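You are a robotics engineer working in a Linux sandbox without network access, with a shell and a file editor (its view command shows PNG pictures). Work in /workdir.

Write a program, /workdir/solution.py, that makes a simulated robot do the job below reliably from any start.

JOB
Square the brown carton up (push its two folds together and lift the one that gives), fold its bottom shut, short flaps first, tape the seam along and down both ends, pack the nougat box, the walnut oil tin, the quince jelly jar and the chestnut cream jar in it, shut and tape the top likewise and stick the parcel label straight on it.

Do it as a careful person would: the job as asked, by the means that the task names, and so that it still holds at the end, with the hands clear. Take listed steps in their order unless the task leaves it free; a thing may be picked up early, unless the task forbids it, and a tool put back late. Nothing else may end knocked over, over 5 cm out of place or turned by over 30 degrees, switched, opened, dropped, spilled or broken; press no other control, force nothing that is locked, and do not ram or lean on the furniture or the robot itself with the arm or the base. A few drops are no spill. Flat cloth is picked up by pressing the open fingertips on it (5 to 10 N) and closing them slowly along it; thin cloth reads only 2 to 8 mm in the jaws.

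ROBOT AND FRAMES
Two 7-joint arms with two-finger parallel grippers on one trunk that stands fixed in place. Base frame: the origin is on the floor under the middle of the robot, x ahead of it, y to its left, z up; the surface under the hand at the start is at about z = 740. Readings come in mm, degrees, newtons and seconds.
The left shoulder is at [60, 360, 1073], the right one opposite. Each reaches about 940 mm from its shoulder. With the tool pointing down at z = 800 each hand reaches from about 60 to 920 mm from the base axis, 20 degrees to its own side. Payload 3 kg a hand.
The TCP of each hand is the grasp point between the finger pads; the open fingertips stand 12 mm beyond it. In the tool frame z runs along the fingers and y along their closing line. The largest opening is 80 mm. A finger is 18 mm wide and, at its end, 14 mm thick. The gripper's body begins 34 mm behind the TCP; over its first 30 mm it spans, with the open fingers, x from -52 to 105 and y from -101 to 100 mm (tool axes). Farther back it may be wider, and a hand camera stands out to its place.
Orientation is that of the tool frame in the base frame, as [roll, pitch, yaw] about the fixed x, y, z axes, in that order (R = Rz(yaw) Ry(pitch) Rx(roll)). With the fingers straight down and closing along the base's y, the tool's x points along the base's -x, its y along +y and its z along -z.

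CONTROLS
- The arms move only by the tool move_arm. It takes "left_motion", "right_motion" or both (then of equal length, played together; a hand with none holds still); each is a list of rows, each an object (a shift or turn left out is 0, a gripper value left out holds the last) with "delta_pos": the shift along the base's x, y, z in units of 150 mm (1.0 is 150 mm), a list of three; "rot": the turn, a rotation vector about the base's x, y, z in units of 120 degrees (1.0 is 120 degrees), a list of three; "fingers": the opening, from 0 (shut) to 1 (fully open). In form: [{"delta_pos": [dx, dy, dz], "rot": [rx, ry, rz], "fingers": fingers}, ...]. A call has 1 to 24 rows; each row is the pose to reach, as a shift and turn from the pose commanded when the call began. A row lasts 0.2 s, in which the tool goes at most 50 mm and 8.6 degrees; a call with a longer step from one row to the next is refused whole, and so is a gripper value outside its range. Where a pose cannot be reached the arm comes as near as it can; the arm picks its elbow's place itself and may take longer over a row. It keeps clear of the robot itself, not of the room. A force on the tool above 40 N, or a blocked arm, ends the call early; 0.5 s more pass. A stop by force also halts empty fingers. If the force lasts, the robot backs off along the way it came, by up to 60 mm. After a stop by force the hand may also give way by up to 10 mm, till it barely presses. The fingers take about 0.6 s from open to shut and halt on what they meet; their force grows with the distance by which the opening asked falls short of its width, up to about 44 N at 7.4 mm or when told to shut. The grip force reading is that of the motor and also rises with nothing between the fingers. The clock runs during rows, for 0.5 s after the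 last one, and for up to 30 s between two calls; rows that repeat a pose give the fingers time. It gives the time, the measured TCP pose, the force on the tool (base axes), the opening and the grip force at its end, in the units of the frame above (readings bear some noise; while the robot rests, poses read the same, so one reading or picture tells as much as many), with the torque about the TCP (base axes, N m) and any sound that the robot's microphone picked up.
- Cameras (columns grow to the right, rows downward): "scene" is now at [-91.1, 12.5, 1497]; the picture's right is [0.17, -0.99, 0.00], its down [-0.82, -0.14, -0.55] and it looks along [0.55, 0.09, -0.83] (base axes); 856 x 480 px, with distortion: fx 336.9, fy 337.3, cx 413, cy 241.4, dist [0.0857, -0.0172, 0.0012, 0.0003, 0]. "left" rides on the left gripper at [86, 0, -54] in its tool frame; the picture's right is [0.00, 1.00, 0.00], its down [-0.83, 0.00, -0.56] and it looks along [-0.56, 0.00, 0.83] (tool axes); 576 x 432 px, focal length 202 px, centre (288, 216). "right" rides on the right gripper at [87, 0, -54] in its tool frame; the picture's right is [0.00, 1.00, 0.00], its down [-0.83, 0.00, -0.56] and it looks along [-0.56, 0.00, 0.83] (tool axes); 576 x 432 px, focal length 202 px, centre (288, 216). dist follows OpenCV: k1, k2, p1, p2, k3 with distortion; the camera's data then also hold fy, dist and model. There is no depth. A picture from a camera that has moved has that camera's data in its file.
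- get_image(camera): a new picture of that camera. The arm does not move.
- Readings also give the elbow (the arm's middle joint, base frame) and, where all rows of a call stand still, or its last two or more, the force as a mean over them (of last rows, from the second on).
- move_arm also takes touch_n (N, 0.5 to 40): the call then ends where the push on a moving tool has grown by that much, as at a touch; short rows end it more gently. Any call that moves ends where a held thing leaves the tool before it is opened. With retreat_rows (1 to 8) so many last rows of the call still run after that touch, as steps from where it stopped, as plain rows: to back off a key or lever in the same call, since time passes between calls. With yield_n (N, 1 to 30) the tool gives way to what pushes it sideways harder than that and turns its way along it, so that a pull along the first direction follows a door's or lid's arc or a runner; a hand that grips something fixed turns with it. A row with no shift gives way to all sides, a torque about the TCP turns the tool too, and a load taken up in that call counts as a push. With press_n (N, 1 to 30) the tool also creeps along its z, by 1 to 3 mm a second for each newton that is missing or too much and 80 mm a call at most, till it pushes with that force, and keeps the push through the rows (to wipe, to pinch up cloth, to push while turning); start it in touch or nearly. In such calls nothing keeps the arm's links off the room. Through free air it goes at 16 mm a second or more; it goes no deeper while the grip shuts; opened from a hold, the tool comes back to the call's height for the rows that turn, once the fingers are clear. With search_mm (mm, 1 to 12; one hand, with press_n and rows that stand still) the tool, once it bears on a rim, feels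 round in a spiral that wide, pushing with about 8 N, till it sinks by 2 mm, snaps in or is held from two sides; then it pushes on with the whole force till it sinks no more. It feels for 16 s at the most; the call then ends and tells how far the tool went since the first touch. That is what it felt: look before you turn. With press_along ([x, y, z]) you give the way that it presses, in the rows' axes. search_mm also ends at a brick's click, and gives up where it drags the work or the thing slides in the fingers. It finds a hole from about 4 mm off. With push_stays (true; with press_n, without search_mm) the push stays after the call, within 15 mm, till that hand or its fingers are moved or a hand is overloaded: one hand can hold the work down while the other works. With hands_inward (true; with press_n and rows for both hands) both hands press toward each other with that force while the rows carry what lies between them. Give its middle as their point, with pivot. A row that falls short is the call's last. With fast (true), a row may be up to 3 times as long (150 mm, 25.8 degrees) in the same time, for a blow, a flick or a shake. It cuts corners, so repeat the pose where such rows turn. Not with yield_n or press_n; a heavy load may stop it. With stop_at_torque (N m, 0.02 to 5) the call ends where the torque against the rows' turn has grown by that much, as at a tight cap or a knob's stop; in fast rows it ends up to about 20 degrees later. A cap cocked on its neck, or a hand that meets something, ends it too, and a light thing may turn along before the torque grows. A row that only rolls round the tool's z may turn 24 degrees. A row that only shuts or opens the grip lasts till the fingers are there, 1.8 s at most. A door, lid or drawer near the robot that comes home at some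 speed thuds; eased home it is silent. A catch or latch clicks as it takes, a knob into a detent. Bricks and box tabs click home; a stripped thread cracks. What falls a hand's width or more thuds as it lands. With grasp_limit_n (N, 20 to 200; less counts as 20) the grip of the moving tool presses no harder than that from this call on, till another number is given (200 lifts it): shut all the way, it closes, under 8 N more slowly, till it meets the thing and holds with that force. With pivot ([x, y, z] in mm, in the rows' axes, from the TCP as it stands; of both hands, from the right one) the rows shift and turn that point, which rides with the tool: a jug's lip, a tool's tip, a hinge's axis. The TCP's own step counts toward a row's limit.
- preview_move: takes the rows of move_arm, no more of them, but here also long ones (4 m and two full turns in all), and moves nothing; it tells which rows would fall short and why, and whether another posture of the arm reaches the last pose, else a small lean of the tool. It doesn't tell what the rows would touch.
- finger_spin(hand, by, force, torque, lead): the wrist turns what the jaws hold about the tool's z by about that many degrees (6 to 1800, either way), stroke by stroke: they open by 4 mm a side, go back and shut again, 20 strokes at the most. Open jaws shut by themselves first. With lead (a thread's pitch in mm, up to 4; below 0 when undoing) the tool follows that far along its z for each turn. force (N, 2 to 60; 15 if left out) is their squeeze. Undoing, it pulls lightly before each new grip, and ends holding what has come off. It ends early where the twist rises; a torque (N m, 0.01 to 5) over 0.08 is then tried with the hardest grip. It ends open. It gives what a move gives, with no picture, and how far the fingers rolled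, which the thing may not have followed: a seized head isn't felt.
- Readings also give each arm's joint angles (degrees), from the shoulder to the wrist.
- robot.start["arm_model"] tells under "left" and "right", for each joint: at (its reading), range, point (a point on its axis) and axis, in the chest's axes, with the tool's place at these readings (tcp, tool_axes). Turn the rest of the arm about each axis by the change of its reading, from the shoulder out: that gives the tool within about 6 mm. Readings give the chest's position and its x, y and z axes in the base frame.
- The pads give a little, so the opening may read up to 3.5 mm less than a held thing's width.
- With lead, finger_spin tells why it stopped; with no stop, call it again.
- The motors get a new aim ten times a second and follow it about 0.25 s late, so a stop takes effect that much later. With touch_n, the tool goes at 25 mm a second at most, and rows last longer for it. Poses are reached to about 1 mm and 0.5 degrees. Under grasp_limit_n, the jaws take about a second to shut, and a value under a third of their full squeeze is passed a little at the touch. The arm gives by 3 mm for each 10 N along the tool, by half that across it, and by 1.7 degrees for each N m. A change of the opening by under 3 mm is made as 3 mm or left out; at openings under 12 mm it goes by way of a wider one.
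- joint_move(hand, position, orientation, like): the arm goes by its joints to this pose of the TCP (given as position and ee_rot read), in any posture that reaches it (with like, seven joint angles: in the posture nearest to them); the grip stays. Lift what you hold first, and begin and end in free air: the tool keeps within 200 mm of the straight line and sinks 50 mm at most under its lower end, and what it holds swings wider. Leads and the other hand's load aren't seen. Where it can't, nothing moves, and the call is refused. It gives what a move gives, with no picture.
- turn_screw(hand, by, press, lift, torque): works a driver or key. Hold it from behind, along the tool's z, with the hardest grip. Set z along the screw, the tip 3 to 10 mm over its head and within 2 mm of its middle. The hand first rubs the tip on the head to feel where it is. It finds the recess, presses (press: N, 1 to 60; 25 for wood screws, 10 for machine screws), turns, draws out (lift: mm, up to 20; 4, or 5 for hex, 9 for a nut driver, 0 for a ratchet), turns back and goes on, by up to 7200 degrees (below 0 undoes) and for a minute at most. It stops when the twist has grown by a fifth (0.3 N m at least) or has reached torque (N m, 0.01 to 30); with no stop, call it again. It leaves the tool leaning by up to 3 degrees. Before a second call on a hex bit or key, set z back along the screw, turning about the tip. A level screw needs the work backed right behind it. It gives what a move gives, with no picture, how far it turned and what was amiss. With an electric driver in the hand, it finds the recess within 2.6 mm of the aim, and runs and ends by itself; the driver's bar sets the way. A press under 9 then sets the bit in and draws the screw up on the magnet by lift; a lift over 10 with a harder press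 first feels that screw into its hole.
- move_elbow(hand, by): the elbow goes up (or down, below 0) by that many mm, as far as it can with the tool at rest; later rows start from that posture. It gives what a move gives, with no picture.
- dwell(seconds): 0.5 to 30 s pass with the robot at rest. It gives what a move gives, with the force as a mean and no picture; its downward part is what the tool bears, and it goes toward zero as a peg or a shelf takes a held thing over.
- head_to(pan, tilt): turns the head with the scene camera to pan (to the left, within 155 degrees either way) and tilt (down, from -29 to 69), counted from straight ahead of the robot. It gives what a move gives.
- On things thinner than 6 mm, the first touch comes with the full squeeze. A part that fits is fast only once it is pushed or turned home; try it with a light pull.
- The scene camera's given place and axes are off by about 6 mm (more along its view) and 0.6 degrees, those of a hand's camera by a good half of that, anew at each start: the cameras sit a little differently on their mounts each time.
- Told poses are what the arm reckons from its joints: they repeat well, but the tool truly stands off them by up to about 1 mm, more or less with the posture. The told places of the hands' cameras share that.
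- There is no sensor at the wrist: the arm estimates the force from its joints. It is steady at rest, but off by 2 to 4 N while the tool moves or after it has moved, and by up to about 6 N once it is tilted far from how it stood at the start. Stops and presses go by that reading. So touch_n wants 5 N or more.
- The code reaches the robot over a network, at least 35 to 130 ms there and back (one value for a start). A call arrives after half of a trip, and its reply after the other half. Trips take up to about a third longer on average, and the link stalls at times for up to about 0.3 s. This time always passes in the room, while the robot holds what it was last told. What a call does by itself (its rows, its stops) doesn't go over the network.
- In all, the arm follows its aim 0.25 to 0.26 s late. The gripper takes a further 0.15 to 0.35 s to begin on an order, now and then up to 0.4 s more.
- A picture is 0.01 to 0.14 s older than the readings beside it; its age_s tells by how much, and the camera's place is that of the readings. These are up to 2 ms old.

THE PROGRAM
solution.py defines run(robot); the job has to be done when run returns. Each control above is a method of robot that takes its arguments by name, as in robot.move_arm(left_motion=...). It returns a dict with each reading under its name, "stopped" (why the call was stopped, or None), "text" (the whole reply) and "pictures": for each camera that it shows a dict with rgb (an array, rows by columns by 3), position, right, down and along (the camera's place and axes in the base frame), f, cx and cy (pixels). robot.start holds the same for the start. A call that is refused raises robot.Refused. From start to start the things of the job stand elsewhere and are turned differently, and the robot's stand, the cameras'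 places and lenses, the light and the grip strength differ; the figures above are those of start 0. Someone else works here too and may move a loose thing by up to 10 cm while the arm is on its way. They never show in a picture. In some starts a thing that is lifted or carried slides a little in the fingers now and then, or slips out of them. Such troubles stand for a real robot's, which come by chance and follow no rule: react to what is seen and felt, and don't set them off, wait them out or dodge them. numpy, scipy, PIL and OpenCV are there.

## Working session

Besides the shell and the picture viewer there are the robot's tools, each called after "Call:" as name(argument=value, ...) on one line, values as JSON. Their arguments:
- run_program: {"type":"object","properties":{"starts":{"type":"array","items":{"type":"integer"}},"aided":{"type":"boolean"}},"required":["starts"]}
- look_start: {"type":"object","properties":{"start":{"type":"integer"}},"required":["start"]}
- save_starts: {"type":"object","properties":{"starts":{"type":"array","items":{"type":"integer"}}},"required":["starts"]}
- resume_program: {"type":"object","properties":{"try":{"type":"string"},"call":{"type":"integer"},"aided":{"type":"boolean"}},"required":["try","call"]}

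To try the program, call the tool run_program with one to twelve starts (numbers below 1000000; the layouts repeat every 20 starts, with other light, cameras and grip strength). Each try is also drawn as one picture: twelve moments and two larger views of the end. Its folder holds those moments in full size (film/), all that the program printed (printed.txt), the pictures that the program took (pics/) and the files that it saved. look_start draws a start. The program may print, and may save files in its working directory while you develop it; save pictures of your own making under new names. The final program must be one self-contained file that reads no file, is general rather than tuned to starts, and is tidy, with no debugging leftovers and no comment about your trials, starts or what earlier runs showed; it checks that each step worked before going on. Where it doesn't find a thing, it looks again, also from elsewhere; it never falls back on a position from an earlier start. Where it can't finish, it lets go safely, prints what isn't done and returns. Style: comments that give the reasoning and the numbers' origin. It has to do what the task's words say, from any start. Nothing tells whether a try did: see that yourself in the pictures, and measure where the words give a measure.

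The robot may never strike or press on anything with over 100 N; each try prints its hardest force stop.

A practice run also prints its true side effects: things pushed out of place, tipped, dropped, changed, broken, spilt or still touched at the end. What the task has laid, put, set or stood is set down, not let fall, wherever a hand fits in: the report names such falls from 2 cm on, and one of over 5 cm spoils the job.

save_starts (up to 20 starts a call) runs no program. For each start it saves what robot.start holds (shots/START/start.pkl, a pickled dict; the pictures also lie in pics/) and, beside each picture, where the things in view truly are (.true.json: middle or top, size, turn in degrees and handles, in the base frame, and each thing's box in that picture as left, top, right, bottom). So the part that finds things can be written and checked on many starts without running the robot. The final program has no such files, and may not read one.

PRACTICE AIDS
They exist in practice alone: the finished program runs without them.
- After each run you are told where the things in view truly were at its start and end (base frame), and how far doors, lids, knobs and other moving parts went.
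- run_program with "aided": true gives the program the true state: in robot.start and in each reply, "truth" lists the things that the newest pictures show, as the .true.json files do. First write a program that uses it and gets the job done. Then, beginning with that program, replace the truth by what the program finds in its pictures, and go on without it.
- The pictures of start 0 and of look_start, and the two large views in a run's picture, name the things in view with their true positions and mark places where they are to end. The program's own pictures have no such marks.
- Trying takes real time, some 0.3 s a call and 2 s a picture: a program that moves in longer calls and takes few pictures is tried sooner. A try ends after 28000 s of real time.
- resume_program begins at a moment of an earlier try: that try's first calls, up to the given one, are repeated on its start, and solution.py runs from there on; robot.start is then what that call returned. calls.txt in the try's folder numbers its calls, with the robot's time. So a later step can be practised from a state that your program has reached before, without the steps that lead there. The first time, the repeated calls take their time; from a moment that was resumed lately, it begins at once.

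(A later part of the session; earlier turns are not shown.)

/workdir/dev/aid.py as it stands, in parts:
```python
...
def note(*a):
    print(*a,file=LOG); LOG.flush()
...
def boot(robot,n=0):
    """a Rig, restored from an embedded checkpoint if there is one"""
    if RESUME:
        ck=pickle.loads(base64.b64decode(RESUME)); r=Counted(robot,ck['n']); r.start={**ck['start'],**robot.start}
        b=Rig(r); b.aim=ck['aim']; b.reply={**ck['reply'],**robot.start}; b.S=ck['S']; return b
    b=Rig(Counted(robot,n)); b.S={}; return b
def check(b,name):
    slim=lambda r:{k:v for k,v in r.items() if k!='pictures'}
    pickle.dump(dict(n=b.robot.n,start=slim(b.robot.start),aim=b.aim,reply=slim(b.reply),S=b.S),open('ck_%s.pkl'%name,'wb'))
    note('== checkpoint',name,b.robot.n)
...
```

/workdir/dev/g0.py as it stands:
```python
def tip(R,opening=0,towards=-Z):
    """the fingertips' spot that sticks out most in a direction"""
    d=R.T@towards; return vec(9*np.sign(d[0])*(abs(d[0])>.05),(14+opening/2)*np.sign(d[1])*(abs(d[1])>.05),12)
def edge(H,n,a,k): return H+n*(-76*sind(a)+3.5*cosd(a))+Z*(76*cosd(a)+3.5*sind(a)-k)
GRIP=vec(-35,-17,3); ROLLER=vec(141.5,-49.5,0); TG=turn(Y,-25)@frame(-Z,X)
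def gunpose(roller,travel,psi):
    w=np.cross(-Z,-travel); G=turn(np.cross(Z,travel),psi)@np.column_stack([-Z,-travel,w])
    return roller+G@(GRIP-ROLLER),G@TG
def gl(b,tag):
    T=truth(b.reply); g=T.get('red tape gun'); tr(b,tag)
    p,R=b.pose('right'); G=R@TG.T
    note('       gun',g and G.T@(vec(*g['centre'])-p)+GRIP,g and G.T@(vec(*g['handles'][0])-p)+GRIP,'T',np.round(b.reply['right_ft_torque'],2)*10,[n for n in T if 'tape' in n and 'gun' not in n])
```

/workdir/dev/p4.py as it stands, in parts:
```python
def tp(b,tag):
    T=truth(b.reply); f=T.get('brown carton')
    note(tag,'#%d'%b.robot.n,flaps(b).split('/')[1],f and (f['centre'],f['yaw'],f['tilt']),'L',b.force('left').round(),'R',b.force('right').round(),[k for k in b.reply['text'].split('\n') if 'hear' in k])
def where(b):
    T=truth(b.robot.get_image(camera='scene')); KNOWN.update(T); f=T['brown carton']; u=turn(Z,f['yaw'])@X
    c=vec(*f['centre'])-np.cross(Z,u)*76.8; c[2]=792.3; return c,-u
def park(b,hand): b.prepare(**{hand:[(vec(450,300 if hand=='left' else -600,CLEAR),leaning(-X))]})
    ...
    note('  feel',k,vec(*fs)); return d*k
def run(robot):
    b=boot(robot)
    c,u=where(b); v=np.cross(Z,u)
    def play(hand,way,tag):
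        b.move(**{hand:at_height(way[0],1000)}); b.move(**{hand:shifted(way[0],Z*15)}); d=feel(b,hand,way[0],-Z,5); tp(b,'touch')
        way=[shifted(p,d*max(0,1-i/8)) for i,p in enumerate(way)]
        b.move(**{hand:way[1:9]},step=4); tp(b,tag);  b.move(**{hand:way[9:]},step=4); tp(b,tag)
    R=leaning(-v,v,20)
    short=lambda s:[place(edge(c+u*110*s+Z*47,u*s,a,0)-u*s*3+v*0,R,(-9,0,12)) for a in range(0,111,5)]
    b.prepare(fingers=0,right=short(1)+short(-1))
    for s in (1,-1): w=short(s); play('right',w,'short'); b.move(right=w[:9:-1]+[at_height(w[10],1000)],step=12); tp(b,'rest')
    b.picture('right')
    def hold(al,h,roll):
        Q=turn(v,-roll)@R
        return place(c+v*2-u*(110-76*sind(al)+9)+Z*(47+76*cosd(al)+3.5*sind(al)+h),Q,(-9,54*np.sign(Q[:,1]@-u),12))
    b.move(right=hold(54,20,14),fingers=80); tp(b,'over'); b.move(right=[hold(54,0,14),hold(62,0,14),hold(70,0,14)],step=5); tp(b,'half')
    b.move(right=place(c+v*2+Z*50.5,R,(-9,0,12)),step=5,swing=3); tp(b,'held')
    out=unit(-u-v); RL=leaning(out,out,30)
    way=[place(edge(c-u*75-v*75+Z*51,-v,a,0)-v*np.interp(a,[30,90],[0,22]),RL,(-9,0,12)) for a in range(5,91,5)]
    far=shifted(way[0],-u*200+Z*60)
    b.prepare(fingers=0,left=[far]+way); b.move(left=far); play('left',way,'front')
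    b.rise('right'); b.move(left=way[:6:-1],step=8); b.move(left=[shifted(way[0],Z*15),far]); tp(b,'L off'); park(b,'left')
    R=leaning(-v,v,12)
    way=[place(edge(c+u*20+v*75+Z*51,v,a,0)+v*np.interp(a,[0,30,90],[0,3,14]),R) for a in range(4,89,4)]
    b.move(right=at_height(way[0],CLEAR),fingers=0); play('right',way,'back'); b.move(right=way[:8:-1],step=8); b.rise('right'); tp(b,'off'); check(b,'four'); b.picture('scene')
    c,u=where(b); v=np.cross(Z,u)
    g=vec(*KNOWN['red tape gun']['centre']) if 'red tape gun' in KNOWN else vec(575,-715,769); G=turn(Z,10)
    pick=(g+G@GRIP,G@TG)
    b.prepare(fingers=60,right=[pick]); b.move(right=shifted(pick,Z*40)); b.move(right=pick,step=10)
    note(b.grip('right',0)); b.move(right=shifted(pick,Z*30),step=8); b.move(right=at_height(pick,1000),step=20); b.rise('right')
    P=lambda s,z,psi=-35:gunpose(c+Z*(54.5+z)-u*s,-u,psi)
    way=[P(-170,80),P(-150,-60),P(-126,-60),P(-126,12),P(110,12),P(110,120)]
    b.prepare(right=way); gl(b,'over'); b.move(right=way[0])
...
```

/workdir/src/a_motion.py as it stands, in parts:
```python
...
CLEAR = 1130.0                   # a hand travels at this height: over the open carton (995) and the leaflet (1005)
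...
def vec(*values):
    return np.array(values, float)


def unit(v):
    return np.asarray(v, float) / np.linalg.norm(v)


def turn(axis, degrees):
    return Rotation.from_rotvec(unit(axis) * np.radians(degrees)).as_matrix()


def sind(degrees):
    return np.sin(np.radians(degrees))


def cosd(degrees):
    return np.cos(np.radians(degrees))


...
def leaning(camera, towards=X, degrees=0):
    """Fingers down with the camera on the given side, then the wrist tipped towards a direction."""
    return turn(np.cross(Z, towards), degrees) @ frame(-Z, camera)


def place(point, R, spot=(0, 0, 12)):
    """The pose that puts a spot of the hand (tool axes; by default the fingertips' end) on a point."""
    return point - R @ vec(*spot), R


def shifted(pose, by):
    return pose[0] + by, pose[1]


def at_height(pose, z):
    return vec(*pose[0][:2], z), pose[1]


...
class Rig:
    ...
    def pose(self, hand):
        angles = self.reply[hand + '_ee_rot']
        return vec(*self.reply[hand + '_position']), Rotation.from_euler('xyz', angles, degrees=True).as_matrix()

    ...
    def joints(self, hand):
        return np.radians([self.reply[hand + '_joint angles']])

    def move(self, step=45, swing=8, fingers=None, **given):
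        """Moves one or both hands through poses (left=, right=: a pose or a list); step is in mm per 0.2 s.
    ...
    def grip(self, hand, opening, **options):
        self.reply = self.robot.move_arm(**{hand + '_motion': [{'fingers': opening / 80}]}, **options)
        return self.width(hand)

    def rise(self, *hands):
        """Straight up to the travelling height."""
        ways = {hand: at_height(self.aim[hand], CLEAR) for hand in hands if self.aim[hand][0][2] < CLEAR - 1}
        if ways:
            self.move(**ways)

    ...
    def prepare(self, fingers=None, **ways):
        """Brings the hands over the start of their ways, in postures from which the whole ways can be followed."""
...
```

Call:
resume_program(try="063_start6", call=419, aided=true)

```text
start 6: the program crashed; ended at 783 s after 16 calls; force stops 1, the hardest at 52 N; side effects: pc carton left top is still touched; picture: runs/064_start6/film.png
truly, at the start (base frame, mm): brown carton middle [485.0, -125.0, 742.0], turned -90.0 degrees; nougat box middle [549.0, 222.0, 757.0], turned -14.0 degrees; brown carton inside top [440.0, -125.0, 818.0], turned -90.0 degrees; walnut oil tin middle [487.0, 105.0, 773.0], turned -118.0 degrees; quince jelly jar middle [373.0, 29.0, 771.0], turned -16.0 degrees; chestnut cream jar middle [436.0, 193.0, 771.0], turned 61.0 degrees; parcel label middle [593.0, 110.0, 815.0], turned -90.0 degrees; brown carton back top flap middle [574.0, -275.0, 751.0], turned to 0.0 degrees (shut 90.0, open 0.0); brown carton back wall middle [485.0, -275.0, 751.0], turned to 178.0 degrees (shut 90.0, open 0.0); label feeder middle [631.0, 110.0, 777.0], turned -90.0 degrees; leaflet middle [834.0, -200.0, 873.0], turned -90.0 degrees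; brown carton front top flap middle [574.0, -125.0, 742.0], turned to 0.0 degrees (shut 90.0, open 0.0); brown carton left top flap middle [570.0, -90.0, 748.0], turned to 0.0 degrees (shut 90.0, open 0.0); brown carton back bottom flap middle [396.0, -275.0, 751.0], turned to 0.0 degrees (shut 90.0, open 0.0); brown carton left wall middle [485.0, -90.0, 748.0], turned to 2.0 degrees (shut 90.0, open 0.0); red tape gun middle [514.0, -526.0, 769.0], turned 10.0 degrees
truly, at the end (base frame, mm): brown carton middle [438.0, -124.0, 792.0], turned 91.0 degrees; nougat box middle [484.0, -122.0, 760.0], turned 0.0 degrees; brown carton inside top [514.0, -123.0, 748.0], turned 91.0 degrees; walnut oil tin middle [556.0, -123.0, 777.0], turned -180.0 degrees; quince jelly jar middle [372.0, 29.0, 771.0], turned -16.0 degrees; chestnut cream jar middle [515.0, -180.0, 778.0], turned 154.0 degrees; parcel label middle [593.0, 110.0, 815.0], turned -90.0 degrees; brown carton left top flap middle [516.0, -234.0, 877.0], turned to 1.3 degrees (shut 90.0, open 0.0); brown carton front top flap middle [442.0, -124.0, 881.0], turned to 6.1 degrees (shut 90.0, open 0.0); brown carton left wall middle [516.0, -235.0, 792.0], turned to 90.1 degrees (shut 90.0, open 0.0); brown carton back top flap middle [588.0, -122.0, 881.0], turned to 5.7 degrees (shut 90.0, open 0.0); brown carton left bottom flap middle [516.0, -196.0, 745.0], turned to 89.7 degrees (shut 90.0, open 0.0); brown carton back wall middle [591.0, -122.0, 792.0], turned to 89.9 degrees (shut 90.0, open 0.0); brown carton front bottom flap middle [476.0, -123.0, 742.0], turned to 90.0 degrees (shut 90.0, open 0.0); brown carton back bottom flap middle [553.0, -123.0, 742.0], turned to 90.0 degrees (shut 90.0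, open 0.0); brown carton right top flap middle [513.0, -11.0, 877.0], turned to 0.5 degrees (shut 90.0, open 0.0)
truly, parts that move: brown carton back top flap turns from 90 (shut) to 0 (open) degrees: 0 at the start, -48 to 41.6 on the way, 5.7 at the end; brown carton back wall turns from 90 (shut) to 0 (open) degrees: 178 at the start, 89.9 to 178 on the way, 89.9 at the end; brown carton front top flap turns from 90 (shut) to 0 (open) degrees: 0 at the start, -50.2 to 39.4 on the way, 6.1 at the end; brown carton left top flap turns from 90 (shut) to 0 (open) degrees: 0 at the start, 0 to 2.4 on the way, 1.3 at the end; brown carton back bottom flap turns from 90 (shut) to 0 (open) degrees: 0 at the start, 0 to 90 on the way, 90 at the end; brown carton left wall turns from 90 (shut) to 0 (open) degrees: 2 at the start, 2 to 90.1 on the way, 90.1 at the end; brown carton right top flap turns from 90 (shut) to 0 (open) degrees: -0.2 at the start, -0.2 to 0.7 on the way, 0.5 at the end; brown carton right wall turns from 90 (shut) to 0 (open) degrees: 90.1 at the start, 90.1 to 90.1 on the way, 90.1 at the end
Traceback (most recent call last):
  File "solution.py", line 371, in run
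    for s in (1,-1): w=short(s); play('right',w,'short'); b.move(right=w[:9:-1]+[at_height(w[10],1000)],step=12); tp(b,'rest')
                                 ~~~~^^^^^^^^^^^^^^^^^^^
  File "solution.py", line 367, in play
    b.move(**{hand:way[1:9]},step=4); tp(b,tag);  b.move(**{hand:way[9:]},step=4); tp(b,tag)
                                                  ~~~~~~^^^^^^^^^^^^^^^^^^^^^^^^^
  File "solution.py", line 214, in move
    raise Trouble(stop)
<run_path>.Trouble: stopped in row 3 (right hand): the force on the tool passed its limit at 52 N (the readings are from after the stop); the commanded pose is now the measured one
```

```bash
cd /workdir; dev/show 3 0.6 6| grep -v '^swing' | cut -c1-150
```

```text
plan right 24 [  5.  -6.   4. 114.   3.  92.   8.]
  feel 3.5 [-0.9 -1.3 -1.  -1.3  1.   3.6  6.2]
touch #433  l0 r1 f6 b6 ([434.0, -168.0, 792.0], 90.0, 90) L [ 1.  1. -2.] R [-3. -0.  8.] []
short #434  l2 r0 f6 b6 ([437.0, -127.0, 792.0], 91.0, 90) L [ 1. -1. -2.] R [ -5. -16.  34.] []
```

```bash
cd /workdir
python3 - <<'E'
s=open('dev/p4.py').read()
s=s.replace("def run(robot):\n    b=boot(robot)\n","""def run(robot):
    try: main(boot(robot))
    except Exception: note(traceback.format_exc()[-400:])
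def main(b):
    park(b,'left'); c,u=where(b); v=np.cross(Z,u)
    hold=(c-u*111.7+Z*(123-12),leaning(-v,-v,20)); R=leaning(u,u,15)
    def at(s,h,z): return place(c+u*50+v*s*(75+h)+Z*(51+z),R,tip(R,0,-v*s-Z))
    way=lambda s:[at(s,75,110),at(s,75,35),at(s,40,42),at(s,3,55)]+[at(s,3-58*sind(a),58*cosd(a)) for a in (15,27)]+[at(s,20,60),at(s,40,110)]
    b.prepare(fingers=30,left=[hold]); b.move(left=shifted(hold,Z*40)); b.move(left=hold,step=10); b.grip('left',0); b.move(left=shifted(hold,-Z*4),step=2); tp(b,'held')
    b.prepare(fingers=0,right=[shifted(way(1)[0],u*200)]+way(1)+way(-1))
    for s in (1,-1):
        w=way(s); b.move(right=[at_height(b.aim['right'],1000),at_height(w[0],1000),w[0]]); b.move(right=w[1],step=15)
        b.move(right=w[2:6],step=8); tp(b,'in')
        b.move(right=w[6:],step=15); tp(b,'rest')
    b.move(right=shifted(w[-1],u*200+Z*100)); b.move(left=hold,step=2); b.grip('left',30); park(b,'left'); tp(b,'end'); check(b,'unsplayed')
""").replace("range(5,91,5)","range(-10,91,5)").replace("range(4,89,4)","range(-8,89,4)")
open('dev/p4.py','w').write(s)
E
dev/rs 62 quince src/a_motion.py dev/aid.py dev/g0.py dev/p4.py
```

```text
062_start6 call 391
```

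Call:
resume_program(try="062_start6", call=391, aided=true)

```text
start 6: the program ran to its end; ended at 780 s after 40 calls; force stops 1, the hardest at 45 N; side effects: pc carton left top is still touched; picture: runs/065_start6/film.png
truly, at the start (base frame, mm): brown carton middle [485.0, -125.0, 742.0], turned -90.0 degrees; nougat box middle [549.0, 222.0, 757.0], turned -14.0 degrees; brown carton inside top [440.0, -125.0, 818.0], turned -90.0 degrees; walnut oil tin middle [487.0, 105.0, 773.0], turned -118.0 degrees; quince jelly jar middle [373.0, 29.0, 771.0], turned -16.0 degrees; chestnut cream jar middle [436.0, 193.0, 771.0], turned 61.0 degrees; parcel label middle [593.0, 110.0, 815.0], turned -90.0 degrees; brown carton back top flap middle [574.0, -275.0, 751.0], turned to 0.0 degrees (shut 90.0, open 0.0); brown carton back wall middle [485.0, -275.0, 751.0], turned to 178.0 degrees (shut 90.0, open 0.0); label feeder middle [631.0, 110.0, 777.0], turned -90.0 degrees; leaflet middle [834.0, -200.0, 873.0], turned -90.0 degrees; brown carton front top flap middle [574.0, -125.0, 742.0], turned to 0.0 degrees (shut 90.0, open 0.0); brown carton left top flap middle [570.0, -90.0, 748.0], turned to 0.0 degrees (shut 90.0, open 0.0); brown carton back bottom flap middle [396.0, -275.0, 751.0], turned to 0.0 degrees (shut 90.0, open 0.0); brown carton left wall middle [485.0, -90.0, 748.0], turned to 2.0 degrees (shut 90.0, open 0.0); red tape gun middle [514.0, -526.0, 769.0], turned 10.0 degrees
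truly, at the end (base frame, mm): brown carton middle [437.0, -127.0, 792.0], turned 91.0 degrees; nougat box middle [485.0, -125.0, 760.0], turned 0.0 degrees; brown carton inside top [514.0, -126.0, 748.0], turned 91.0 degrees; walnut oil tin middle [557.0, -125.0, 777.0], turned -179.0 degrees; quince jelly jar middle [372.0, 29.0, 771.0], turned -16.0 degrees; chestnut cream jar middle [516.0, -183.0, 778.0], turned 154.0 degrees; parcel label middle [593.0, 110.0, 815.0], turned -90.0 degrees; brown carton left top flap middle [516.0, -239.0, 877.0], turned to -0.8 degrees (shut 90.0, open 0.0); brown carton left wall middle [516.0, -238.0, 792.0], turned to 90.1 degrees (shut 90.0, open 0.0); brown carton front top flap middle [439.0, -127.0, 881.0], turned to 1.8 degrees (shut 90.0, open 0.0); brown carton back top flap middle [589.0, -126.0, 881.0], turned to 4.0 degrees (shut 90.0, open 0.0); brown carton left bottom flap middle [515.0, -200.0, 745.0], turned to 89.7 degrees (shut 90.0, open 0.0); brown carton back wall middle [591.0, -125.0, 792.0], turned to 89.9 degrees (shut 90.0, open 0.0); brown carton front bottom flap middle [476.0, -126.0, 742.0], turned to 90.0 degrees (shut 90.0, open 0.0); brown carton back bottom flap middle [553.0, -126.0, 742.0], turned to 90.0 degrees (shut 90.0, open 0.0); brown carton right top flap middle [513.0, -15.0, 877.0], turned to 0.5 degrees (shut 90.0, open 0.0)
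truly, parts that move: brown carton back top flap turns from 90 (shut) to 0 (open) degrees: 0 at the start, -48 to 23.3 on the way, 4 at the end; brown carton back wall turns from 90 (shut) to 0 (open) degrees: 178 at the start, 89.9 to 178 on the way, 89.9 at the end; brown carton front top flap turns from 90 (shut) to 0 (open) degrees: 0 at the start, -50.2 to 22 on the way, 1.8 at the end; brown carton left top flap turns from 90 (shut) to 0 (open) degrees: 0 at the start, -2.6 to 2.4 on the way, -0.8 at the end; brown carton back bottom flap turns from 90 (shut) to 0 (open) degrees: 0 at the start, 0 to 90 on the way, 90 at the end; brown carton left wall turns from 90 (shut) to 0 (open) degrees: 2 at the start, 2 to 90.1 on the way, 90.1 at the end; brown carton right top flap turns from 90 (shut) to 0 (open) degrees: -0.2 at the start, -0.2 to 0.5 on the way, 0.5 at the end; brown carton right wall turns from 90 (shut) to 0 (open) degrees: 90.1 at the start, 90.1 to 90.1 on the way, 90.1 at the end
```

```bash
cd /workdir; dev/show 3 0.6 6| grep -v '^swing\|^plan' | cut -c1-150
```

```text
held #400  l-0 r0 f-50 b-48 ([431.0, -167.0, 792.0], 89.0, 90) L [2. 4. 7.] R [-0.  1.  0.] []
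in #405  l-0 r0 f-50 b23 ([429.0, -166.0, 792.0], 88.0, 90) L [-1.  3.  6.] R [1. 1. 5.] []
rest #406  l-0 r0 f-50 b4 ([429.0, -166.0, 792.0], 88.0, 90) L [-1.  3.  6.] R [-0.  1.  1.] []
in #409  l-0 r0 f22 b4 ([435.0, -168.0, 792.0], 91.0, 90) L [2. 2. 6.] R [-2.  2.  5.] []
rest #410  l-0 r0 f2 b4 ([435.0, -168.0, 792.0], 91.0, 90) L [1. 2. 6.] R [0. 0. 2.] []
end #415  l-0 r0 f2 b4 ([434.0, -169.0, 792.0], 90.0, 90) L [ 1.  0. -2.] R [-0.  0.  1.] []
== checkpoint unsplayed 415
  feel 3.5 [ 0.  -0.9 -0.4 -0.1  2.   4.8  7.4]
touch #429  l0 r0 f2 b4 ([434.0, -169.0, 792.0], 90.0, 90) L [-1.  2. -1.] R [-2.  0.  9.] []
short #430  l2 r0 f2 b4 ([438.0, -127.0, 792.0], 91.0, 90) L [ 1. -1.  0.] R [ -2. -13.  37.] []
ay[1:9]},step=4); tp(b,tag);  b.move(**{hand:way[9:]},step=4); tp(b,tag)
                                                  ~~~~~~^^^^^^^^^^^^^^^^^^^^^^^^^
  File "solution.py", line 214, in move
    raise Trouble(stop)
<run_path>.Trouble: stopped in row 2 (right hand): the force on the tool passed its limit at 45 N (the readings are from after the stop); the commande
```

```bash
cd /workdir; python3 - <<'E'
s=open('dev/p4.py').read()
s=s.replace("""        b.move(right=w[2:6],step=8); tp(b,'in')
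        b.move(right=w[6:],step=15); tp(b,'rest')""","""        for h in ((25,15,8,3,-2) if s>0 else (0,)):
            b.move(right=[w[2],at(s,h,53)],step=8); tp(b,'in'); b.move(right=at(s,50,45),step=15); tp(b,'rest')
        b.move(right=w[7:],step=15)""").replace("range(-10,91,5)","range(-5,91,5)").replace("range(-8,89,4)","range(-4,89,4)")
s=s.replace("        b.move(**{hand:way[1:9]},step=4); tp(b,tag);","        b.move(**{hand:way[1:4]},step=4); tp(b,tag); b.move(**{hand:way[4:9]},step=4); tp(b,tag);")
open('dev/p4.py','w').write(s)
E
dev/rs 62 quince src/a_motion.py dev/aid.py dev/g0.py dev/p4.py
```

```text
062_start6 call 391
```

Call:
resume_program(try="062_start6", call=391, aided=true)

```text
start 6: the program ran to its end; ended at 842 s after 76 calls; force stops 0; side effects: pc carton left top is still touched; pc carton right top is still touched; picture: runs/066_start6/film.png
truly, at the start (base frame, mm): brown carton middle [485.0, -125.0, 742.0], turned -90.0 degrees; nougat box middle [549.0, 222.0, 757.0], turned -14.0 degrees; brown carton inside top [440.0, -125.0, 818.0], turned -90.0 degrees; walnut oil tin middle [487.0, 105.0, 773.0], turned -118.0 degrees; quince jelly jar middle [373.0, 29.0, 771.0], turned -16.0 degrees; chestnut cream jar middle [436.0, 193.0, 771.0], turned 61.0 degrees; parcel label middle [593.0, 110.0, 815.0], turned -90.0 degrees; brown carton back top flap middle [574.0, -275.0, 751.0], turned to 0.0 degrees (shut 90.0, open 0.0); brown carton back wall middle [485.0, -275.0, 751.0], turned to 178.0 degrees (shut 90.0, open 0.0); label feeder middle [631.0, 110.0, 777.0], turned -90.0 degrees; leaflet middle [834.0, -200.0, 873.0], turned -90.0 degrees; brown carton front top flap middle [574.0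, -125.0, 742.0], turned to 0.0 degrees (shut 90.0, open 0.0); brown carton left top flap middle [570.0, -90.0, 748.0], turned to 0.0 degrees (shut 90.0, open 0.0); brown carton back bottom flap middle [396.0, -275.0, 751.0], turned to 0.0 degrees (shut 90.0, open 0.0); brown carton left wall middle [485.0, -90.0, 748.0], turned to 2.0 degrees (shut 90.0, open 0.0); red tape gun middle [514.0, -526.0, 769.0], turned 10.0 degrees
truly, at the end (base frame, mm): brown carton middle [434.0, -170.0, 792.0], turned 91.0 degrees; nougat box middle [481.0, -169.0, 761.0], turned 0.0 degrees; brown carton inside top [511.0, -169.0, 748.0], turned 91.0 degrees; walnut oil tin middle [553.0, -170.0, 777.0], turned -180.0 degrees; quince jelly jar middle [372.0, 29.0, 771.0], turned -16.0 degrees; chestnut cream jar middle [511.0, -226.0, 778.0], turned 153.0 degrees; parcel label middle [593.0, 110.0, 815.0], turned -90.0 degrees; brown carton right top flap middle [510.0, -96.0, 841.0], turned to 87.7 degrees (shut 90.0, open 0.0); brown carton left top flap middle [512.0, -243.0, 841.0], turned to 87.8 degrees (shut 90.0, open 0.0); brown carton back top flap middle [597.0, -169.0, 880.0], turned to -13.9 degrees (shut 90.0, open 0.0); brown carton front top flap middle [418.0, -170.0, 878.0], turned to -25.5 degrees (shut 90.0, open 0.0); brown carton back wall middle [588.0, -169.0, 792.0], turned to 89.9 degrees (shut 90.0, open 0.0); brown carton front bottom flap middle [472.0, -170.0, 742.0], turned to 90.0 degrees (shut 90.0, open 0.0); brown carton back bottom flap middle [550.0, -169.0, 742.0], turned to 90.0 degrees (shut 90.0, open 0.0); brown carton right wall middle [510.0, -58.0, 792.0], turned to 90.1 degrees (shut 90.0, open 0.0); brown carton left wall middle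 [512.0, -282.0, 792.0], turned to 90.1 degrees (shut 90.0, open 0.0)
truly, parts that move: brown carton back top flap turns from 90 (shut) to 0 (open) degrees: 0 at the start, -48 to 5.7 on the way, -13.9 at the end; brown carton back wall turns from 90 (shut) to 0 (open) degrees: 178 at the start, 89.9 to 178 on the way, 89.9 at the end; brown carton front top flap turns from 90 (shut) to 0 (open) degrees: 0 at the start, -50.2 to 0 on the way, -25.5 at the end; brown carton left top flap turns from 90 (shut) to 0 (open) degrees: 0 at the start, 0 to 109.5 on the way, 87.8 at the end; brown carton back bottom flap turns from 90 (shut) to 0 (open) degrees: 0 at the start, 0 to 90 on the way, 90 at the end; brown carton left wall turns from 90 (shut) to 0 (open) degrees: 2 at the start, 2 to 90.1 on the way, 90.1 at the end; brown carton right top flap turns from 90 (shut) to 0 (open) degrees: -0.2 at the start, -0.2 to 110 on the way, 87.7 at the end; brown carton right wall turns from 90 (shut) to 0 (open) degrees: 90.1 at the start, 90.1 to 90.1 on the way, 90.1 at the end
```

```bash
cd /workdir; dev/show 3 0.6 6| grep -v '^swing\|^plan' | cut -c1-150
```

```text
held #400  l-0 r0 f-50 b-48 ([431.0, -167.0, 792.0], 89.0, 90) L [-2.  2.  8.] R [-0.  1.  1.] []
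in #405  l-0 r0 f-50 b-19 ([430.0, -167.0, 792.0], 89.0, 90) L [-3.  3.  8.] R [ 2. -1.  3.] []
rest #406  l-0 r0 f-50 b-36 ([430.0, -167.0, 792.0], 89.0, 90) L [-3.  4.  9.] R [ 1. -0.  2.] []
in #407  l-0 r0 f-50 b-12 ([430.0, -167.0, 792.0], 89.0, 90) L [-2.  3.  8.] R [ 5.  2. 10.] []
rest #408  l-0 r0 f-50 b-31 ([430.0, -167.0, 792.0], 89.0, 90) L [-4.  3.  9.] R [-0.  1.  3.] []
in #409  l-0 r0 f-50 b-3 ([430.0, -167.0, 792.0], 89.0, 90) L [-3.  3.  8.] R [2. 0. 4.] []
rest #410  l-0 r0 f-50 b-22 ([430.0, -167.0, 792.0], 89.0, 90) L [-3.  3.  9.] R [-1.  1.  2.] []
in #411  l-0 r0 f-50 b2 ([430.0, -167.0, 792.0], 89.0, 90) L [-3.  3.  8.] R [1. 1. 2.] []
rest #412  l-0 r0 f-50 b-18 ([430.0, -167.0, 792.0], 89.0, 90) L [-3.  4.  9.] R [-1.  1. -0.] []
in #413  l-0 r0 f-50 b6 ([430.0, -167.0, 792.0], 89.0, 90) L [-2.  3.  8.] R [2. 1. 1.] []
rest #414  l-0 r0 f-50 b-14 ([430.0, -167.0, 792.0], 89.0, 90) L [-4.  3.  9.] R [-0.  1.  1.] []
in #418  l-0 r1 f-2 b-14 ([436.0, -168.0, 792.0], 91.0, 90) L [2. 3. 4.] R [-3.  5. 16.] []
rest #419  l-0 r1 f-26 b-14 ([436.0, -168.0, 792.0], 91.0, 90) L [3. 2. 4.] R [1. 1. 0.] []
end #425  l-0 r1 f-26 b-14 ([434.0, -168.0, 792.0], 91.0, 90) L [ 1. -1. -1.] R [0. 1. 2.] []
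== checkpoint unsplayed 425
  feel 3.5 [ 0.1 -0.5 -0.3 -0.2  1.7  4.5  7. ]
touch #439  l0 r1 f-26 b-14 ([434.0, -168.0, 792.0], 91.0, 90) L [ 0.  1. -3.] R [-2.  0.  9.] []
short #440  l14 r1 f-26 b-14 ([434.0, -168.0, 792.0], 91.0, 90) L [ 0.  1. -3.] R [ 1. -3.  4.] []
short #441  l37 r1 f-26 b-14 ([434.0, -168.0, 792.0], 91.0, 90) L [-1.  1. -2.] R [-1. -2.  5.] []
short #443  l110 f-26 b-14 ([434.0, -169.0, 792.0], 91.0, 90) L [-0.  0. -3.] R [-0.  1.  3.] []
rest #444  l57 r1 f-26 b-14 ([434.0, -169.0, 792.0], 91.0, 90) L [ 1.  1. -3.] R [0. 2. 0.] []
  feel 3.5 [1.1 0.3 0.8 0.7 2.5 4.7 7.2]
touch #454  l57 r0 f-26 b-14 ([434.0, -169.0, 792.0], 91.0, 90) L [-2. -1. -3.] R [-1.  0.  8.] []
short #455  l57 r13 f-26 b-14 ([434.0, -169.0, 792.0], 91.0, 90) L [-2. -1. -3.] R [1. 2. 5.] []
short #456  l57 r38 f-26 b-14 ([434.0, -169.0, 792.0], 91.0, 90) L [-2. -1. -3.] R [1. 3. 3.] []
short #458  l75 r110 f-26 b-14 ([434.0, -169.0, 792.0], 91.0, 90) L [-2. -1. -2.] R [-0. -2.  5.] []
rest #459  l57 r56 f-26 b-14 ([434.0, -169.0, 792.0], 91.0, 90) L [ 1.  1. -3.] R [ 0.  1. -0.] []
over #461  l57 r56 f-26 b-14 ([434.0, -169.0, 792.0], 91.0, 90) L [-1. -0. -0.] R [-1.  1.  1.] []
half #462  l57 r67 f-26 b-14 ([434.0, -169.0, 792.0], 91.0, 90) L [-1.  0. -0.] R [-1. -0.  2.] []
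held #463  l88 r87 f-26 b-14 ([434.0, -170.0, 792.0], 91.0, 90) L [-1.  1. -0.] R [-0. -1.  5.] []
n play
    b.move(**{hand:at_height(way[0],1000)}); b.move(**{hand:shifted(way[0],Z*15)}); d=feel(b,hand,way[0],-Z,5); tp(b,'touch')
    ~~~~~~^^^^^^^^^^^^^^^^^^^^^^^^^^^^^^^^^
  File "solution.py", line 214, in move
    raise Trouble(stop)
<run_path>.Trouble: left hand out of reach, approached as far as the arm can: row 5 (row 5: the arm would meet the other arm; short by 6.0 mm and 0.0 
```

```bash
cd /workdir
python3 - <<'E'
s=open('dev/p4.py').read()
a=s.index("    park(b,'left'); c,u=where(b)"); z=s.index("check(b,'unsplayed')\n")+len("check(b,'unsplayed')\n")
s=s[:a]+s[z:]
s=s.replace("b.move(**{hand:at_height(way[0],1000)}); b.move(**{hand:shifted(way[0],Z*15)})","b.move(**{hand:at_height(way[0],1000 if hand=='right' else 945)}); b.move(**{hand:shifted(way[0],Z*15)})")
s=s.replace("RL=leaning(out,out,30)","RL=leaning(out,out,35)").replace("edge(c-u*75-v*75+Z*51,-v,a,0)-v*np.interp(a,[30,90],[0,22]),RL,(-9,0,12)) for a in range(-5,91,5)","edge(c-u*88-v*75+Z*51,-v,a,0)-v*np.interp(a,[0,30,90],[2,4,22]),RL,(9,0,12)) for a in range(-25,91,5)")
s=s.replace("range(-4,89,4)","range(-14,89,4)").replace("b.move(**{hand:way[1:4]},step=4); tp(b,tag); ","b.move(**{hand:way[1:4]},step=4); ").replace("tp(b,'touch')\n","\n")
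open('dev/p4.py','w').write(s)
E
dev/rs 66 unsplayed src/a_motion.py dev/aid.py dev/g0.py dev/p4.py
```

```text
066_start6 call 425
```

Call:
resume_program(try="066_start6", call=425, aided=true)

```text
start 6: the program ran to its end; ended at 889 s after 68 calls; force stops 1, the hardest at 42 N; side effects: none; picture: runs/067_start6/film.png
truly, at the start (base frame, mm): brown carton middle [485.0, -125.0, 742.0], turned -90.0 degrees; nougat box middle [549.0, 222.0, 757.0], turned -14.0 degrees; brown carton inside top [440.0, -125.0, 818.0], turned -90.0 degrees; walnut oil tin middle [487.0, 105.0, 773.0], turned -118.0 degrees; quince jelly jar middle [373.0, 29.0, 771.0], turned -16.0 degrees; chestnut cream jar middle [436.0, 193.0, 771.0], turned 61.0 degrees; parcel label middle [593.0, 110.0, 815.0], turned -90.0 degrees; brown carton back top flap middle [574.0, -275.0, 751.0], turned to 0.0 degrees (shut 90.0, open 0.0); brown carton back wall middle [485.0, -275.0, 751.0], turned to 178.0 degrees (shut 90.0, open 0.0); label feeder middle [631.0, 110.0, 777.0], turned -90.0 degrees; leaflet middle [834.0, -200.0, 873.0], turned -90.0 degrees; brown carton front top flap middle [574.0, -125.0, 742.0], turned to 0.0 degrees (shut 90.0, open 0.0); brown carton left top flap middle [570.0, -90.0, 748.0], turned to 0.0 degrees (shut 90.0, open 0.0); brown carton back bottom flap middle [396.0, -275.0, 751.0], turned to 0.0 degrees (shut 90.0, open 0.0); brown carton left wall middle [485.0, -90.0, 748.0], turned to 2.0 degrees (shut 90.0, open 0.0); red tape gun middle [514.0, -526.0, 769.0], turned 10.0 degrees
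truly, at the end (base frame, mm): brown carton middle [410.0, -182.0, 792.0], turned 90.0 degrees; nougat box middle [459.0, -181.0, 760.0], turned -1.0 degrees; brown carton inside top [486.0, -181.0, 748.0], turned 90.0 degrees; walnut oil tin middle [532.0, -183.0, 777.0], turned 180.0 degrees; quince jelly jar middle [372.0, 29.0, 771.0], turned -16.0 degrees; chestnut cream jar middle [487.0, -240.0, 778.0], turned 152.0 degrees; parcel label middle [593.0, 110.0, 815.0], turned -90.0 degrees; brown carton back top flap middle [571.0, -181.0, 881.0], turned to -11.2 degrees (shut 90.0, open 0.0); brown carton left top flap middle [487.0, -262.0, 860.0], turned to 56.0 degrees (shut 90.0, open 0.0); brown carton right top flap middle [486.0, -101.0, 860.0], turned to 56.3 degrees (shut 90.0, open 0.0); brown carton back wall middle [563.0, -181.0, 792.0], turned to 90.0 degrees (shut 90.0, open 0.0); brown carton front top flap middle [388.0, -182.0, 875.0], turned to -34.3 degrees (shut 90.0, open 0.0); brown carton left wall middle [487.0, -293.0, 792.0], turned to 90.0 degrees (shut 90.0, open 0.0); brown carton back bottom flap middle [525.0, -181.0, 742.0], turned to 90.0 degrees (shut 90.0, open 0.0); brown carton right wall middle [486.0, -70.0, 792.0], turned to 90.0 degrees (shut 90.0, open 0.0); brown carton left bottom flap middle [487.0, -255.0, 745.0], turned to 89.7 degrees (shut 90.0, open 0.0)
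truly, parts that move: brown carton back top flap turns from 90 (shut) to 0 (open) degrees: 0 at the start, -48 to 5.7 on the way, -11.2 at the end; brown carton back wall turns from 90 (shut) to 0 (open) degrees: 178 at the start, 89.9 to 178 on the way, 90 at the end; brown carton front top flap turns from 90 (shut) to 0 (open) degrees: 0 at the start, -50.2 to 0 on the way, -34.3 at the end; brown carton left top flap turns from 90 (shut) to 0 (open) degrees: 0 at the start, 0 to 109.8 on the way, 56 at the end; brown carton back bottom flap turns from 90 (shut) to 0 (open) degrees: 0 at the start, 0 to 90 on the way, 90 at the end; brown carton left wall turns from 90 (shut) to 0 (open) degrees: 2 at the start, 2 to 90.1 on the way, 90 at the end; brown carton right top flap turns from 90 (shut) to 0 (open) degrees: -0.2 at the start, -0.2 to 109.9 on the way, 56.3 at the end; brown carton right wall turns from 90 (shut) to 0 (open) degrees: 90.1 at the start, 90 to 90.1 on the way, 90 at the end
```

```bash
cd /workdir; dev/show 3 0.6 6| grep -v '^swing\|^plan' | cut -c1-150 | tail -n +10
```

```text
half #461  l56 r67 f-26 b-14 ([434.0, -168.0, 792.0], 90.0, 90) L [ 3.  1. -2.] R [-1.  1.  2.] []
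held #462  l88 r87 f-26 b-14 ([435.0, -173.0, 792.0], 91.0, 90) L [ 2. -0. -2.] R [1. 3. 4.] []
  feel 0.5 [0.2 1.7 3.1 5.1]
front #474  l88 r88 f-22 b-14 ([435.0, -175.0, 792.0], 91.0, 90) L [-2.  0. -0.] R [ 1. -0.  5.] []
front #476  l88 r88 f-49 b-14 ([442.0, -175.0, 792.0], 88.0, 90) L [-0.  2.  2.] R [ 2. -1.  6.] []
L off #479  l56 r56 f-34 b-14 ([441.0, -176.0, 792.0], 89.0, 90) L [ 0. -1.  1.] R [ 0. -0.  0.] []
  feel 1.5 [0.  0.  1.8 4.4 6.2]
back #492  l56 r56 f-34 b4 ([429.0, -179.0, 792.0], 89.0, 90) L [-1.  1.  1.] R [4. 2. 7.] []
e(**{hand:way[9:]},step=4); tp(b,tag)
                                                                                    ~~~~~~^^^^^^^^^^^^^^^^^^^^^^^^^
  File "solution.py", line 214, in move
    raise Trouble(stop)
<run_path>.Trouble: stopped in row 15 (right hand): the force on the tool passed its limit at 42 N (the readings are from after the stop); the command
```

```bash
cd /workdir; python3 - <<'E'
s=open('dev/p4.py').read()
a=s.index("    out=unit(-u-v)"); z=s.index("check(b,'four')")
s=s[:a]+"""    def long_(s,at,cam,a0,lean):
        n=v*s; R=leaning(cam,n,lean)
        return [place(edge(c+u*at+n*75+Z*51,n,a,0)+(n*cosd(a)+Z*sind(a))*14*max(0,sind(a+lean-90)),R) for a in list(np.linspace(a0,45,10))+[55,65,75,85,90]]
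    way=long_(-1,-88,-u,-26,35); far=shifted(way[0],-u*200+Z*60)
    b.prepare(fingers=0,left=[far]+way[:10]); b.move(left=far); play('left',way[:10],'front')
    b.rise('right'); b.move(left=way[10:],step=4); tp(b,'f90'); b.move(left=way[:6:-1],step=8); b.move(left=[shifted(way[0],Z*15),far]); tp(b,'L off'); park(b,'left')
    way=long_(1,20,u,-14,25)
    b.prepare(right=way,fingers=0); play('right',way,'back'); b.move(right=way[:7:-1],step=8); b.rise('right'); tp(b,'off'); """+s[z:]
open('dev/p4.py','w').write(s)
E
dev/rs 66 unsplayed src/a_motion.py dev/aid.py dev/g0.py dev/p4.py
```

```text
066_start6 call 425
```

Call:
resume_program(try="066_start6", call=425, aided=true)

```text
start 6: the program ran to its end; ended at 852 s after 53 calls; force stops 0; side effects: pc carton left top is still touched; pc carton right top is still touched; pc carton front top is still touched; picture: runs/068_start6/film.png
truly, at the start (base frame, mm): brown carton middle [485.0, -125.0, 742.0], turned -90.0 degrees; nougat box middle [549.0, 222.0, 757.0], turned -14.0 degrees; brown carton inside top [440.0, -125.0, 818.0], turned -90.0 degrees; walnut oil tin middle [487.0, 105.0, 773.0], turned -118.0 degrees; quince jelly jar middle [373.0, 29.0, 771.0], turned -16.0 degrees; chestnut cream jar middle [436.0, 193.0, 771.0], turned 61.0 degrees; parcel label middle [593.0, 110.0, 815.0], turned -90.0 degrees; brown carton back top flap middle [574.0, -275.0, 751.0], turned to 0.0 degrees (shut 90.0, open 0.0); brown carton back wall middle [485.0, -275.0, 751.0], turned to 178.0 degrees (shut 90.0, open 0.0); label feeder middle [631.0, 110.0, 777.0], turned -90.0 degrees; leaflet middle [834.0, -200.0, 873.0], turned -90.0 degrees; brown carton front top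 flap middle [574.0, -125.0, 742.0], turned to 0.0 degrees (shut 90.0, open 0.0); brown carton left top flap middle [570.0, -90.0, 748.0], turned to 0.0 degrees (shut 90.0, open 0.0); brown carton back bottom flap middle [396.0, -275.0, 751.0], turned to 0.0 degrees (shut 90.0, open 0.0); brown carton left wall middle [485.0, -90.0, 748.0], turned to 2.0 degrees (shut 90.0, open 0.0); red tape gun middle [514.0, -526.0, 769.0], turned 10.0 degrees
truly, at the end (base frame, mm): brown carton middle [435.0, -174.0, 792.0], turned 91.0 degrees; nougat box middle [482.0, -173.0, 760.0], turned 0.0 degrees; brown carton inside top [511.0, -174.0, 748.0], turned 91.0 degrees; walnut oil tin middle [554.0, -174.0, 777.0], turned -180.0 degrees; quince jelly jar middle [372.0, 29.0, 771.0], turned -16.0 degrees; chestnut cream jar middle [511.0, -231.0, 778.0], turned 153.0 degrees; parcel label middle [593.0, 110.0, 815.0], turned -90.0 degrees; brown carton right top flap middle [511.0, -100.0, 841.0], turned to 87.3 degrees (shut 90.0, open 0.0); brown carton left top flap middle [512.0, -248.0, 841.0], turned to 87.7 degrees (shut 90.0, open 0.0); brown carton front top flap middle [427.0, -175.0, 880.0], turned to -11.3 degrees (shut 90.0, open 0.0); brown carton back top flap middle [597.0, -173.0, 880.0], turned to -13.9 degrees (shut 90.0, open 0.0); brown carton back wall middle [588.0, -173.0, 792.0], turned to 89.9 degrees (shut 90.0, open 0.0); brown carton front bottom flap middle [473.0, -174.0, 742.0], turned to 90.0 degrees (shut 90.0, open 0.0); brown carton right wall middle [511.0, -62.0, 792.0], turned to 90.1 degrees (shut 90.0, open 0.0); brown carton back bottom flap middle [550.0, -174.0, 742.0], turned to 90.0 degrees (shut 90.0, open 0.0); brown carton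 right bottom flap middle [511.0, -100.0, 745.0], turned to 89.7 degrees (shut 90.0, open 0.0)
truly, parts that move: brown carton back top flap turns from 90 (shut) to 0 (open) degrees: 0 at the start, -13.9 to 0 on the way, -13.9 at the end; brown carton back wall turns from 90 (shut) to 0 (open) degrees: 178 at the start, 89.9 to 178 on the way, 89.9 at the end; brown carton front top flap turns from 90 (shut) to 0 (open) degrees: 0 at the start, -27.1 to 0 on the way, -11.3 at the end; brown carton left top flap turns from 90 (shut) to 0 (open) degrees: 0 at the start, 0 to 109.8 on the way, 87.7 at the end; brown carton back bottom flap turns from 90 (shut) to 0 (open) degrees: 0 at the start, 0 to 90 on the way, 90 at the end; brown carton left wall turns from 90 (shut) to 0 (open) degrees: 2 at the start, 2 to 90.1 on the way, 90.1 at the end; brown carton left bottom flap turns from 90 (shut) to 0 (open) degrees: 89.7 at the start, 89.7 to 89.7 on the way, 89.7 at the end; brown carton front bottom flap turns from 90 (shut) to 0 (open) degrees: 90 at the start, 90 to 90 on the way, 90 at the end
```

```bash
cd /workdir; dev/show 3 0.6 6| grep -v '^swing\|^plan' | cut -c1-150 | tail -n +11
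```

```text
held #462  l88 r87 f-26 b-14 ([434.0, -173.0, 792.0], 91.0, 90) L [ 2.  0. -1.] R [1. 3. 5.] []
  feel 5.5 [-1.  -0.8 -0.7 -1.5  0.3  2.2  3.2  3.9  5.1]
369, in play
    b.move(**{hand:way[1:4]},step=4); b.move(**{hand:way[4:9]},step=4); tp(b,tag);  b.move(**{hand:way[9:]},step=4); tp(b,tag)
    ~~~~~~^^^^^^^^^^^^^^^^^^^^^^^^^^
  File "solution.py", line 214, in move
    raise Trouble(stop)
<run_path>.Trouble: left hand out of reach, approached as far as the arm can: row 7 (row 7: the arm would meet the other arm; short by 4.0 mm and 0.0 
```

```bash
cd /workdir; cat > dev/q1.py <<'E'
def prev(b,hand,poses):
    p0,R0=b.aim[hand]
    return b.robot.preview_move(**{hand+'_motion':[{'delta_pos':list((p-p0)/150),'rot':list(Rotation.from_matrix(R@R0.T).as_rotvec(degrees=True)/120)} for p,R in poses]})['text']
def run(robot):
    b=boot(robot); rng=np.random.default_rng(1); out=[]
    for k,(RR,pr) in enumerate([(leaning(-X,X,20),vec(480,-100,1050)),(leaning(X,-Y,40),vec(480,-60,1050)),(leaning(Y,-Y,15),vec(480,-60,1050))]):
        b.prepare(left=[(vec(450,400,CLEAR),leaning(-X))]); b.prepare(right=[(pr,RR)],fingers=80 if k!=1 else 0); b.move(right=(pr,RR))
        for j in range(7):
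            R=leaning(turn(Z,rng.uniform(0,360))@X,turn(Z,rng.uniform(40,180))@X,rng.uniform(10,50))
            p0=pr+vec(-80,400,0)
            try: b.prepare(left=[(p0,R)],fingers=0); b.move(left=(p0,R))
            except Exception as e: note(e); continue
            for i in range(10):
                tgt=pr+vec(rng.uniform(-130,60),-60,rng.uniform(-70,110)); mid=tgt+Y*330
                t=prev(b,'left',[(mid,R)]+[(mid+(tgt-mid)*s/22,R) for s in range(1,23)])
                if not out: note(t)
                out.append(dict(t=t,mid=mid,tgt=tgt,R=R,ql=b.joints('left'),qr=b.joints('right'),pl=b.pose('left'),pr=b.pose('right')))
    pickle.dump((out,{k:v for k,v in robot.start.items() if k!='pictures'}),open('probe.pkl','wb'))
E
dev/mk src/a_motion.py dev/aid.py dev/g0.py dev/q1.py
```

```text
(no output)
```

Call:
run_program(starts=[6], aided=true)

```text
start 6: the program ran to its end; ended at 184 s after 299 calls; force stops 0; side effects: none; picture: runs/069_start6/film.png
truly, at the start (base frame, mm): brown carton middle [485.0, -125.0, 742.0], turned -90.0 degrees; nougat box middle [549.0, 222.0, 757.0], turned -14.0 degrees; brown carton inside top [440.0, -125.0, 818.0], turned -90.0 degrees; walnut oil tin middle [487.0, 105.0, 773.0], turned -118.0 degrees; quince jelly jar middle [373.0, 29.0, 771.0], turned -16.0 degrees; chestnut cream jar middle [436.0, 193.0, 771.0], turned 61.0 degrees; parcel label middle [593.0, 110.0, 815.0], turned -90.0 degrees; brown carton back top flap middle [574.0, -275.0, 751.0], turned to 0.0 degrees (shut 90.0, open 0.0); brown carton back wall middle [485.0, -275.0, 751.0], turned to 178.0 degrees (shut 90.0, open 0.0); label feeder middle [631.0, 110.0, 777.0], turned -90.0 degrees; leaflet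 middle [834.0, -200.0, 873.0], turned -90.0 degrees; brown carton front top flap middle [574.0, -125.0, 742.0], turned to 0.0 degrees (shut 90.0, open 0.0); brown carton left top flap middle [570.0, -90.0, 748.0], turned to 0.0 degrees (shut 90.0, open 0.0); brown carton back bottom flap middle [396.0, -275.0, 751.0], turned to 0.0 degrees (shut 90.0, open 0.0); brown carton left wall middle [485.0, -90.0, 748.0], turned to 2.0 degrees (shut 90.0, open 0.0); red tape gun middle [514.0, -526.0, 769.0], turned 10.0 degrees
truly, at the end (base frame, mm): brown carton middle [485.0, -125.0, 742.0], turned -90.0 degrees; nougat box middle [549.0, 222.0, 757.0], turned -14.0 degrees; brown carton inside top [440.0, -125.0, 818.0], turned -90.0 degrees; walnut oil tin middle [487.0, 105.0, 773.0], turned -118.0 degrees; quince jelly jar middle [373.0, 29.0, 771.0], turned -16.0 degrees; chestnut cream jar middle [436.0, 193.0, 771.0], turned 61.0 degrees; parcel label middle [593.0, 110.0, 815.0], turned -90.0 degrees; brown carton left wall middle [485.0, -90.0, 748.0], turned to 2.0 degrees (shut 90.0, open 0.0); brown carton left bottom flap middle [400.0, -90.0, 748.0], turned to 0.0 degrees (shut 90.0, open 0.0); brown carton left top flap middle [570.0, -90.0, 748.0], turned to 0.0 degrees (shut 90.0, open 0.0); brown carton front bottom flap middle [396.0, -125.0, 742.0], turned to 0.0 degrees (shut 90.0, open 0.0); brown carton front top flap middle [574.0, -125.0, 742.0], turned to 0.0 degrees (shut 90.0, open 0.0); label feeder middle [631.0, 110.0, 777.0], turned -90.0 degrees; brown carton back wall middle [485.0, -275.0, 751.0], turned to 178.0 degrees (shut 90.0, open 0.0); brown carton back bottom flap middle [396.0, -275.0, 751.0], turned to 0.0 degrees (shut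 90.0, open 0.0); brown carton back top flap middle [574.0, -275.0, 751.0], turned to 0.0 degrees (shut 90.0, open 0.0)
truly, parts that move: brown carton back top flap turns from 90 (shut) to 0 (open) degrees: 0 at the start, 0 to 0 on the way, 0 at the end; brown carton back wall turns from 90 (shut) to 0 (open) degrees: 178 at the start, 178 to 178 on the way, 178 at the end; brown carton front top flap turns from 90 (shut) to 0 (open) degrees: 0 at the start, 0 to 0 on the way, 0 at the end; brown carton left top flap turns from 90 (shut) to 0 (open) degrees: 0 at the start, 0 to 0 on the way, 0 at the end; brown carton back bottom flap turns from 90 (shut) to 0 (open) degrees: 0 at the start, 0 to 0 on the way, 0 at the end; brown carton left wall turns from 90 (shut) to 0 (open) degrees: 2 at the start, 2 to 2 on the way, 2 at the end; brown carton front bottom flap turns from 90 (shut) to 0 (open) degrees: 0 at the start, 0 to 0 on the way, 0 at the end; brown carton left bottom flap turns from 90 (shut) to 0 (open) degrees: 0 at the start, 0 to 0 on the way, 0 at the end
```

```bash
cd /workdir; dev/show | grep -v '^swing\|^plan' | cut -c1-700 | head -30
```

```text
left hand would fall short: row 12, 13, 14, 15, 16, 17, 18, 19, 20, 21, 22, 23 (row 12: the arm would meet the other arm; short by 16.0 mm and 0.0 degrees; no clear posture reaches the last pose from here; it does with the tool turned by [22.0, -19.0, 7.0] degrees about the base axes)
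left hand out of reach, approached as far as the arm can: row 2 (row 2: the arm would meet the robot's body; short by 29.0 mm and 0.0 degrees)
```

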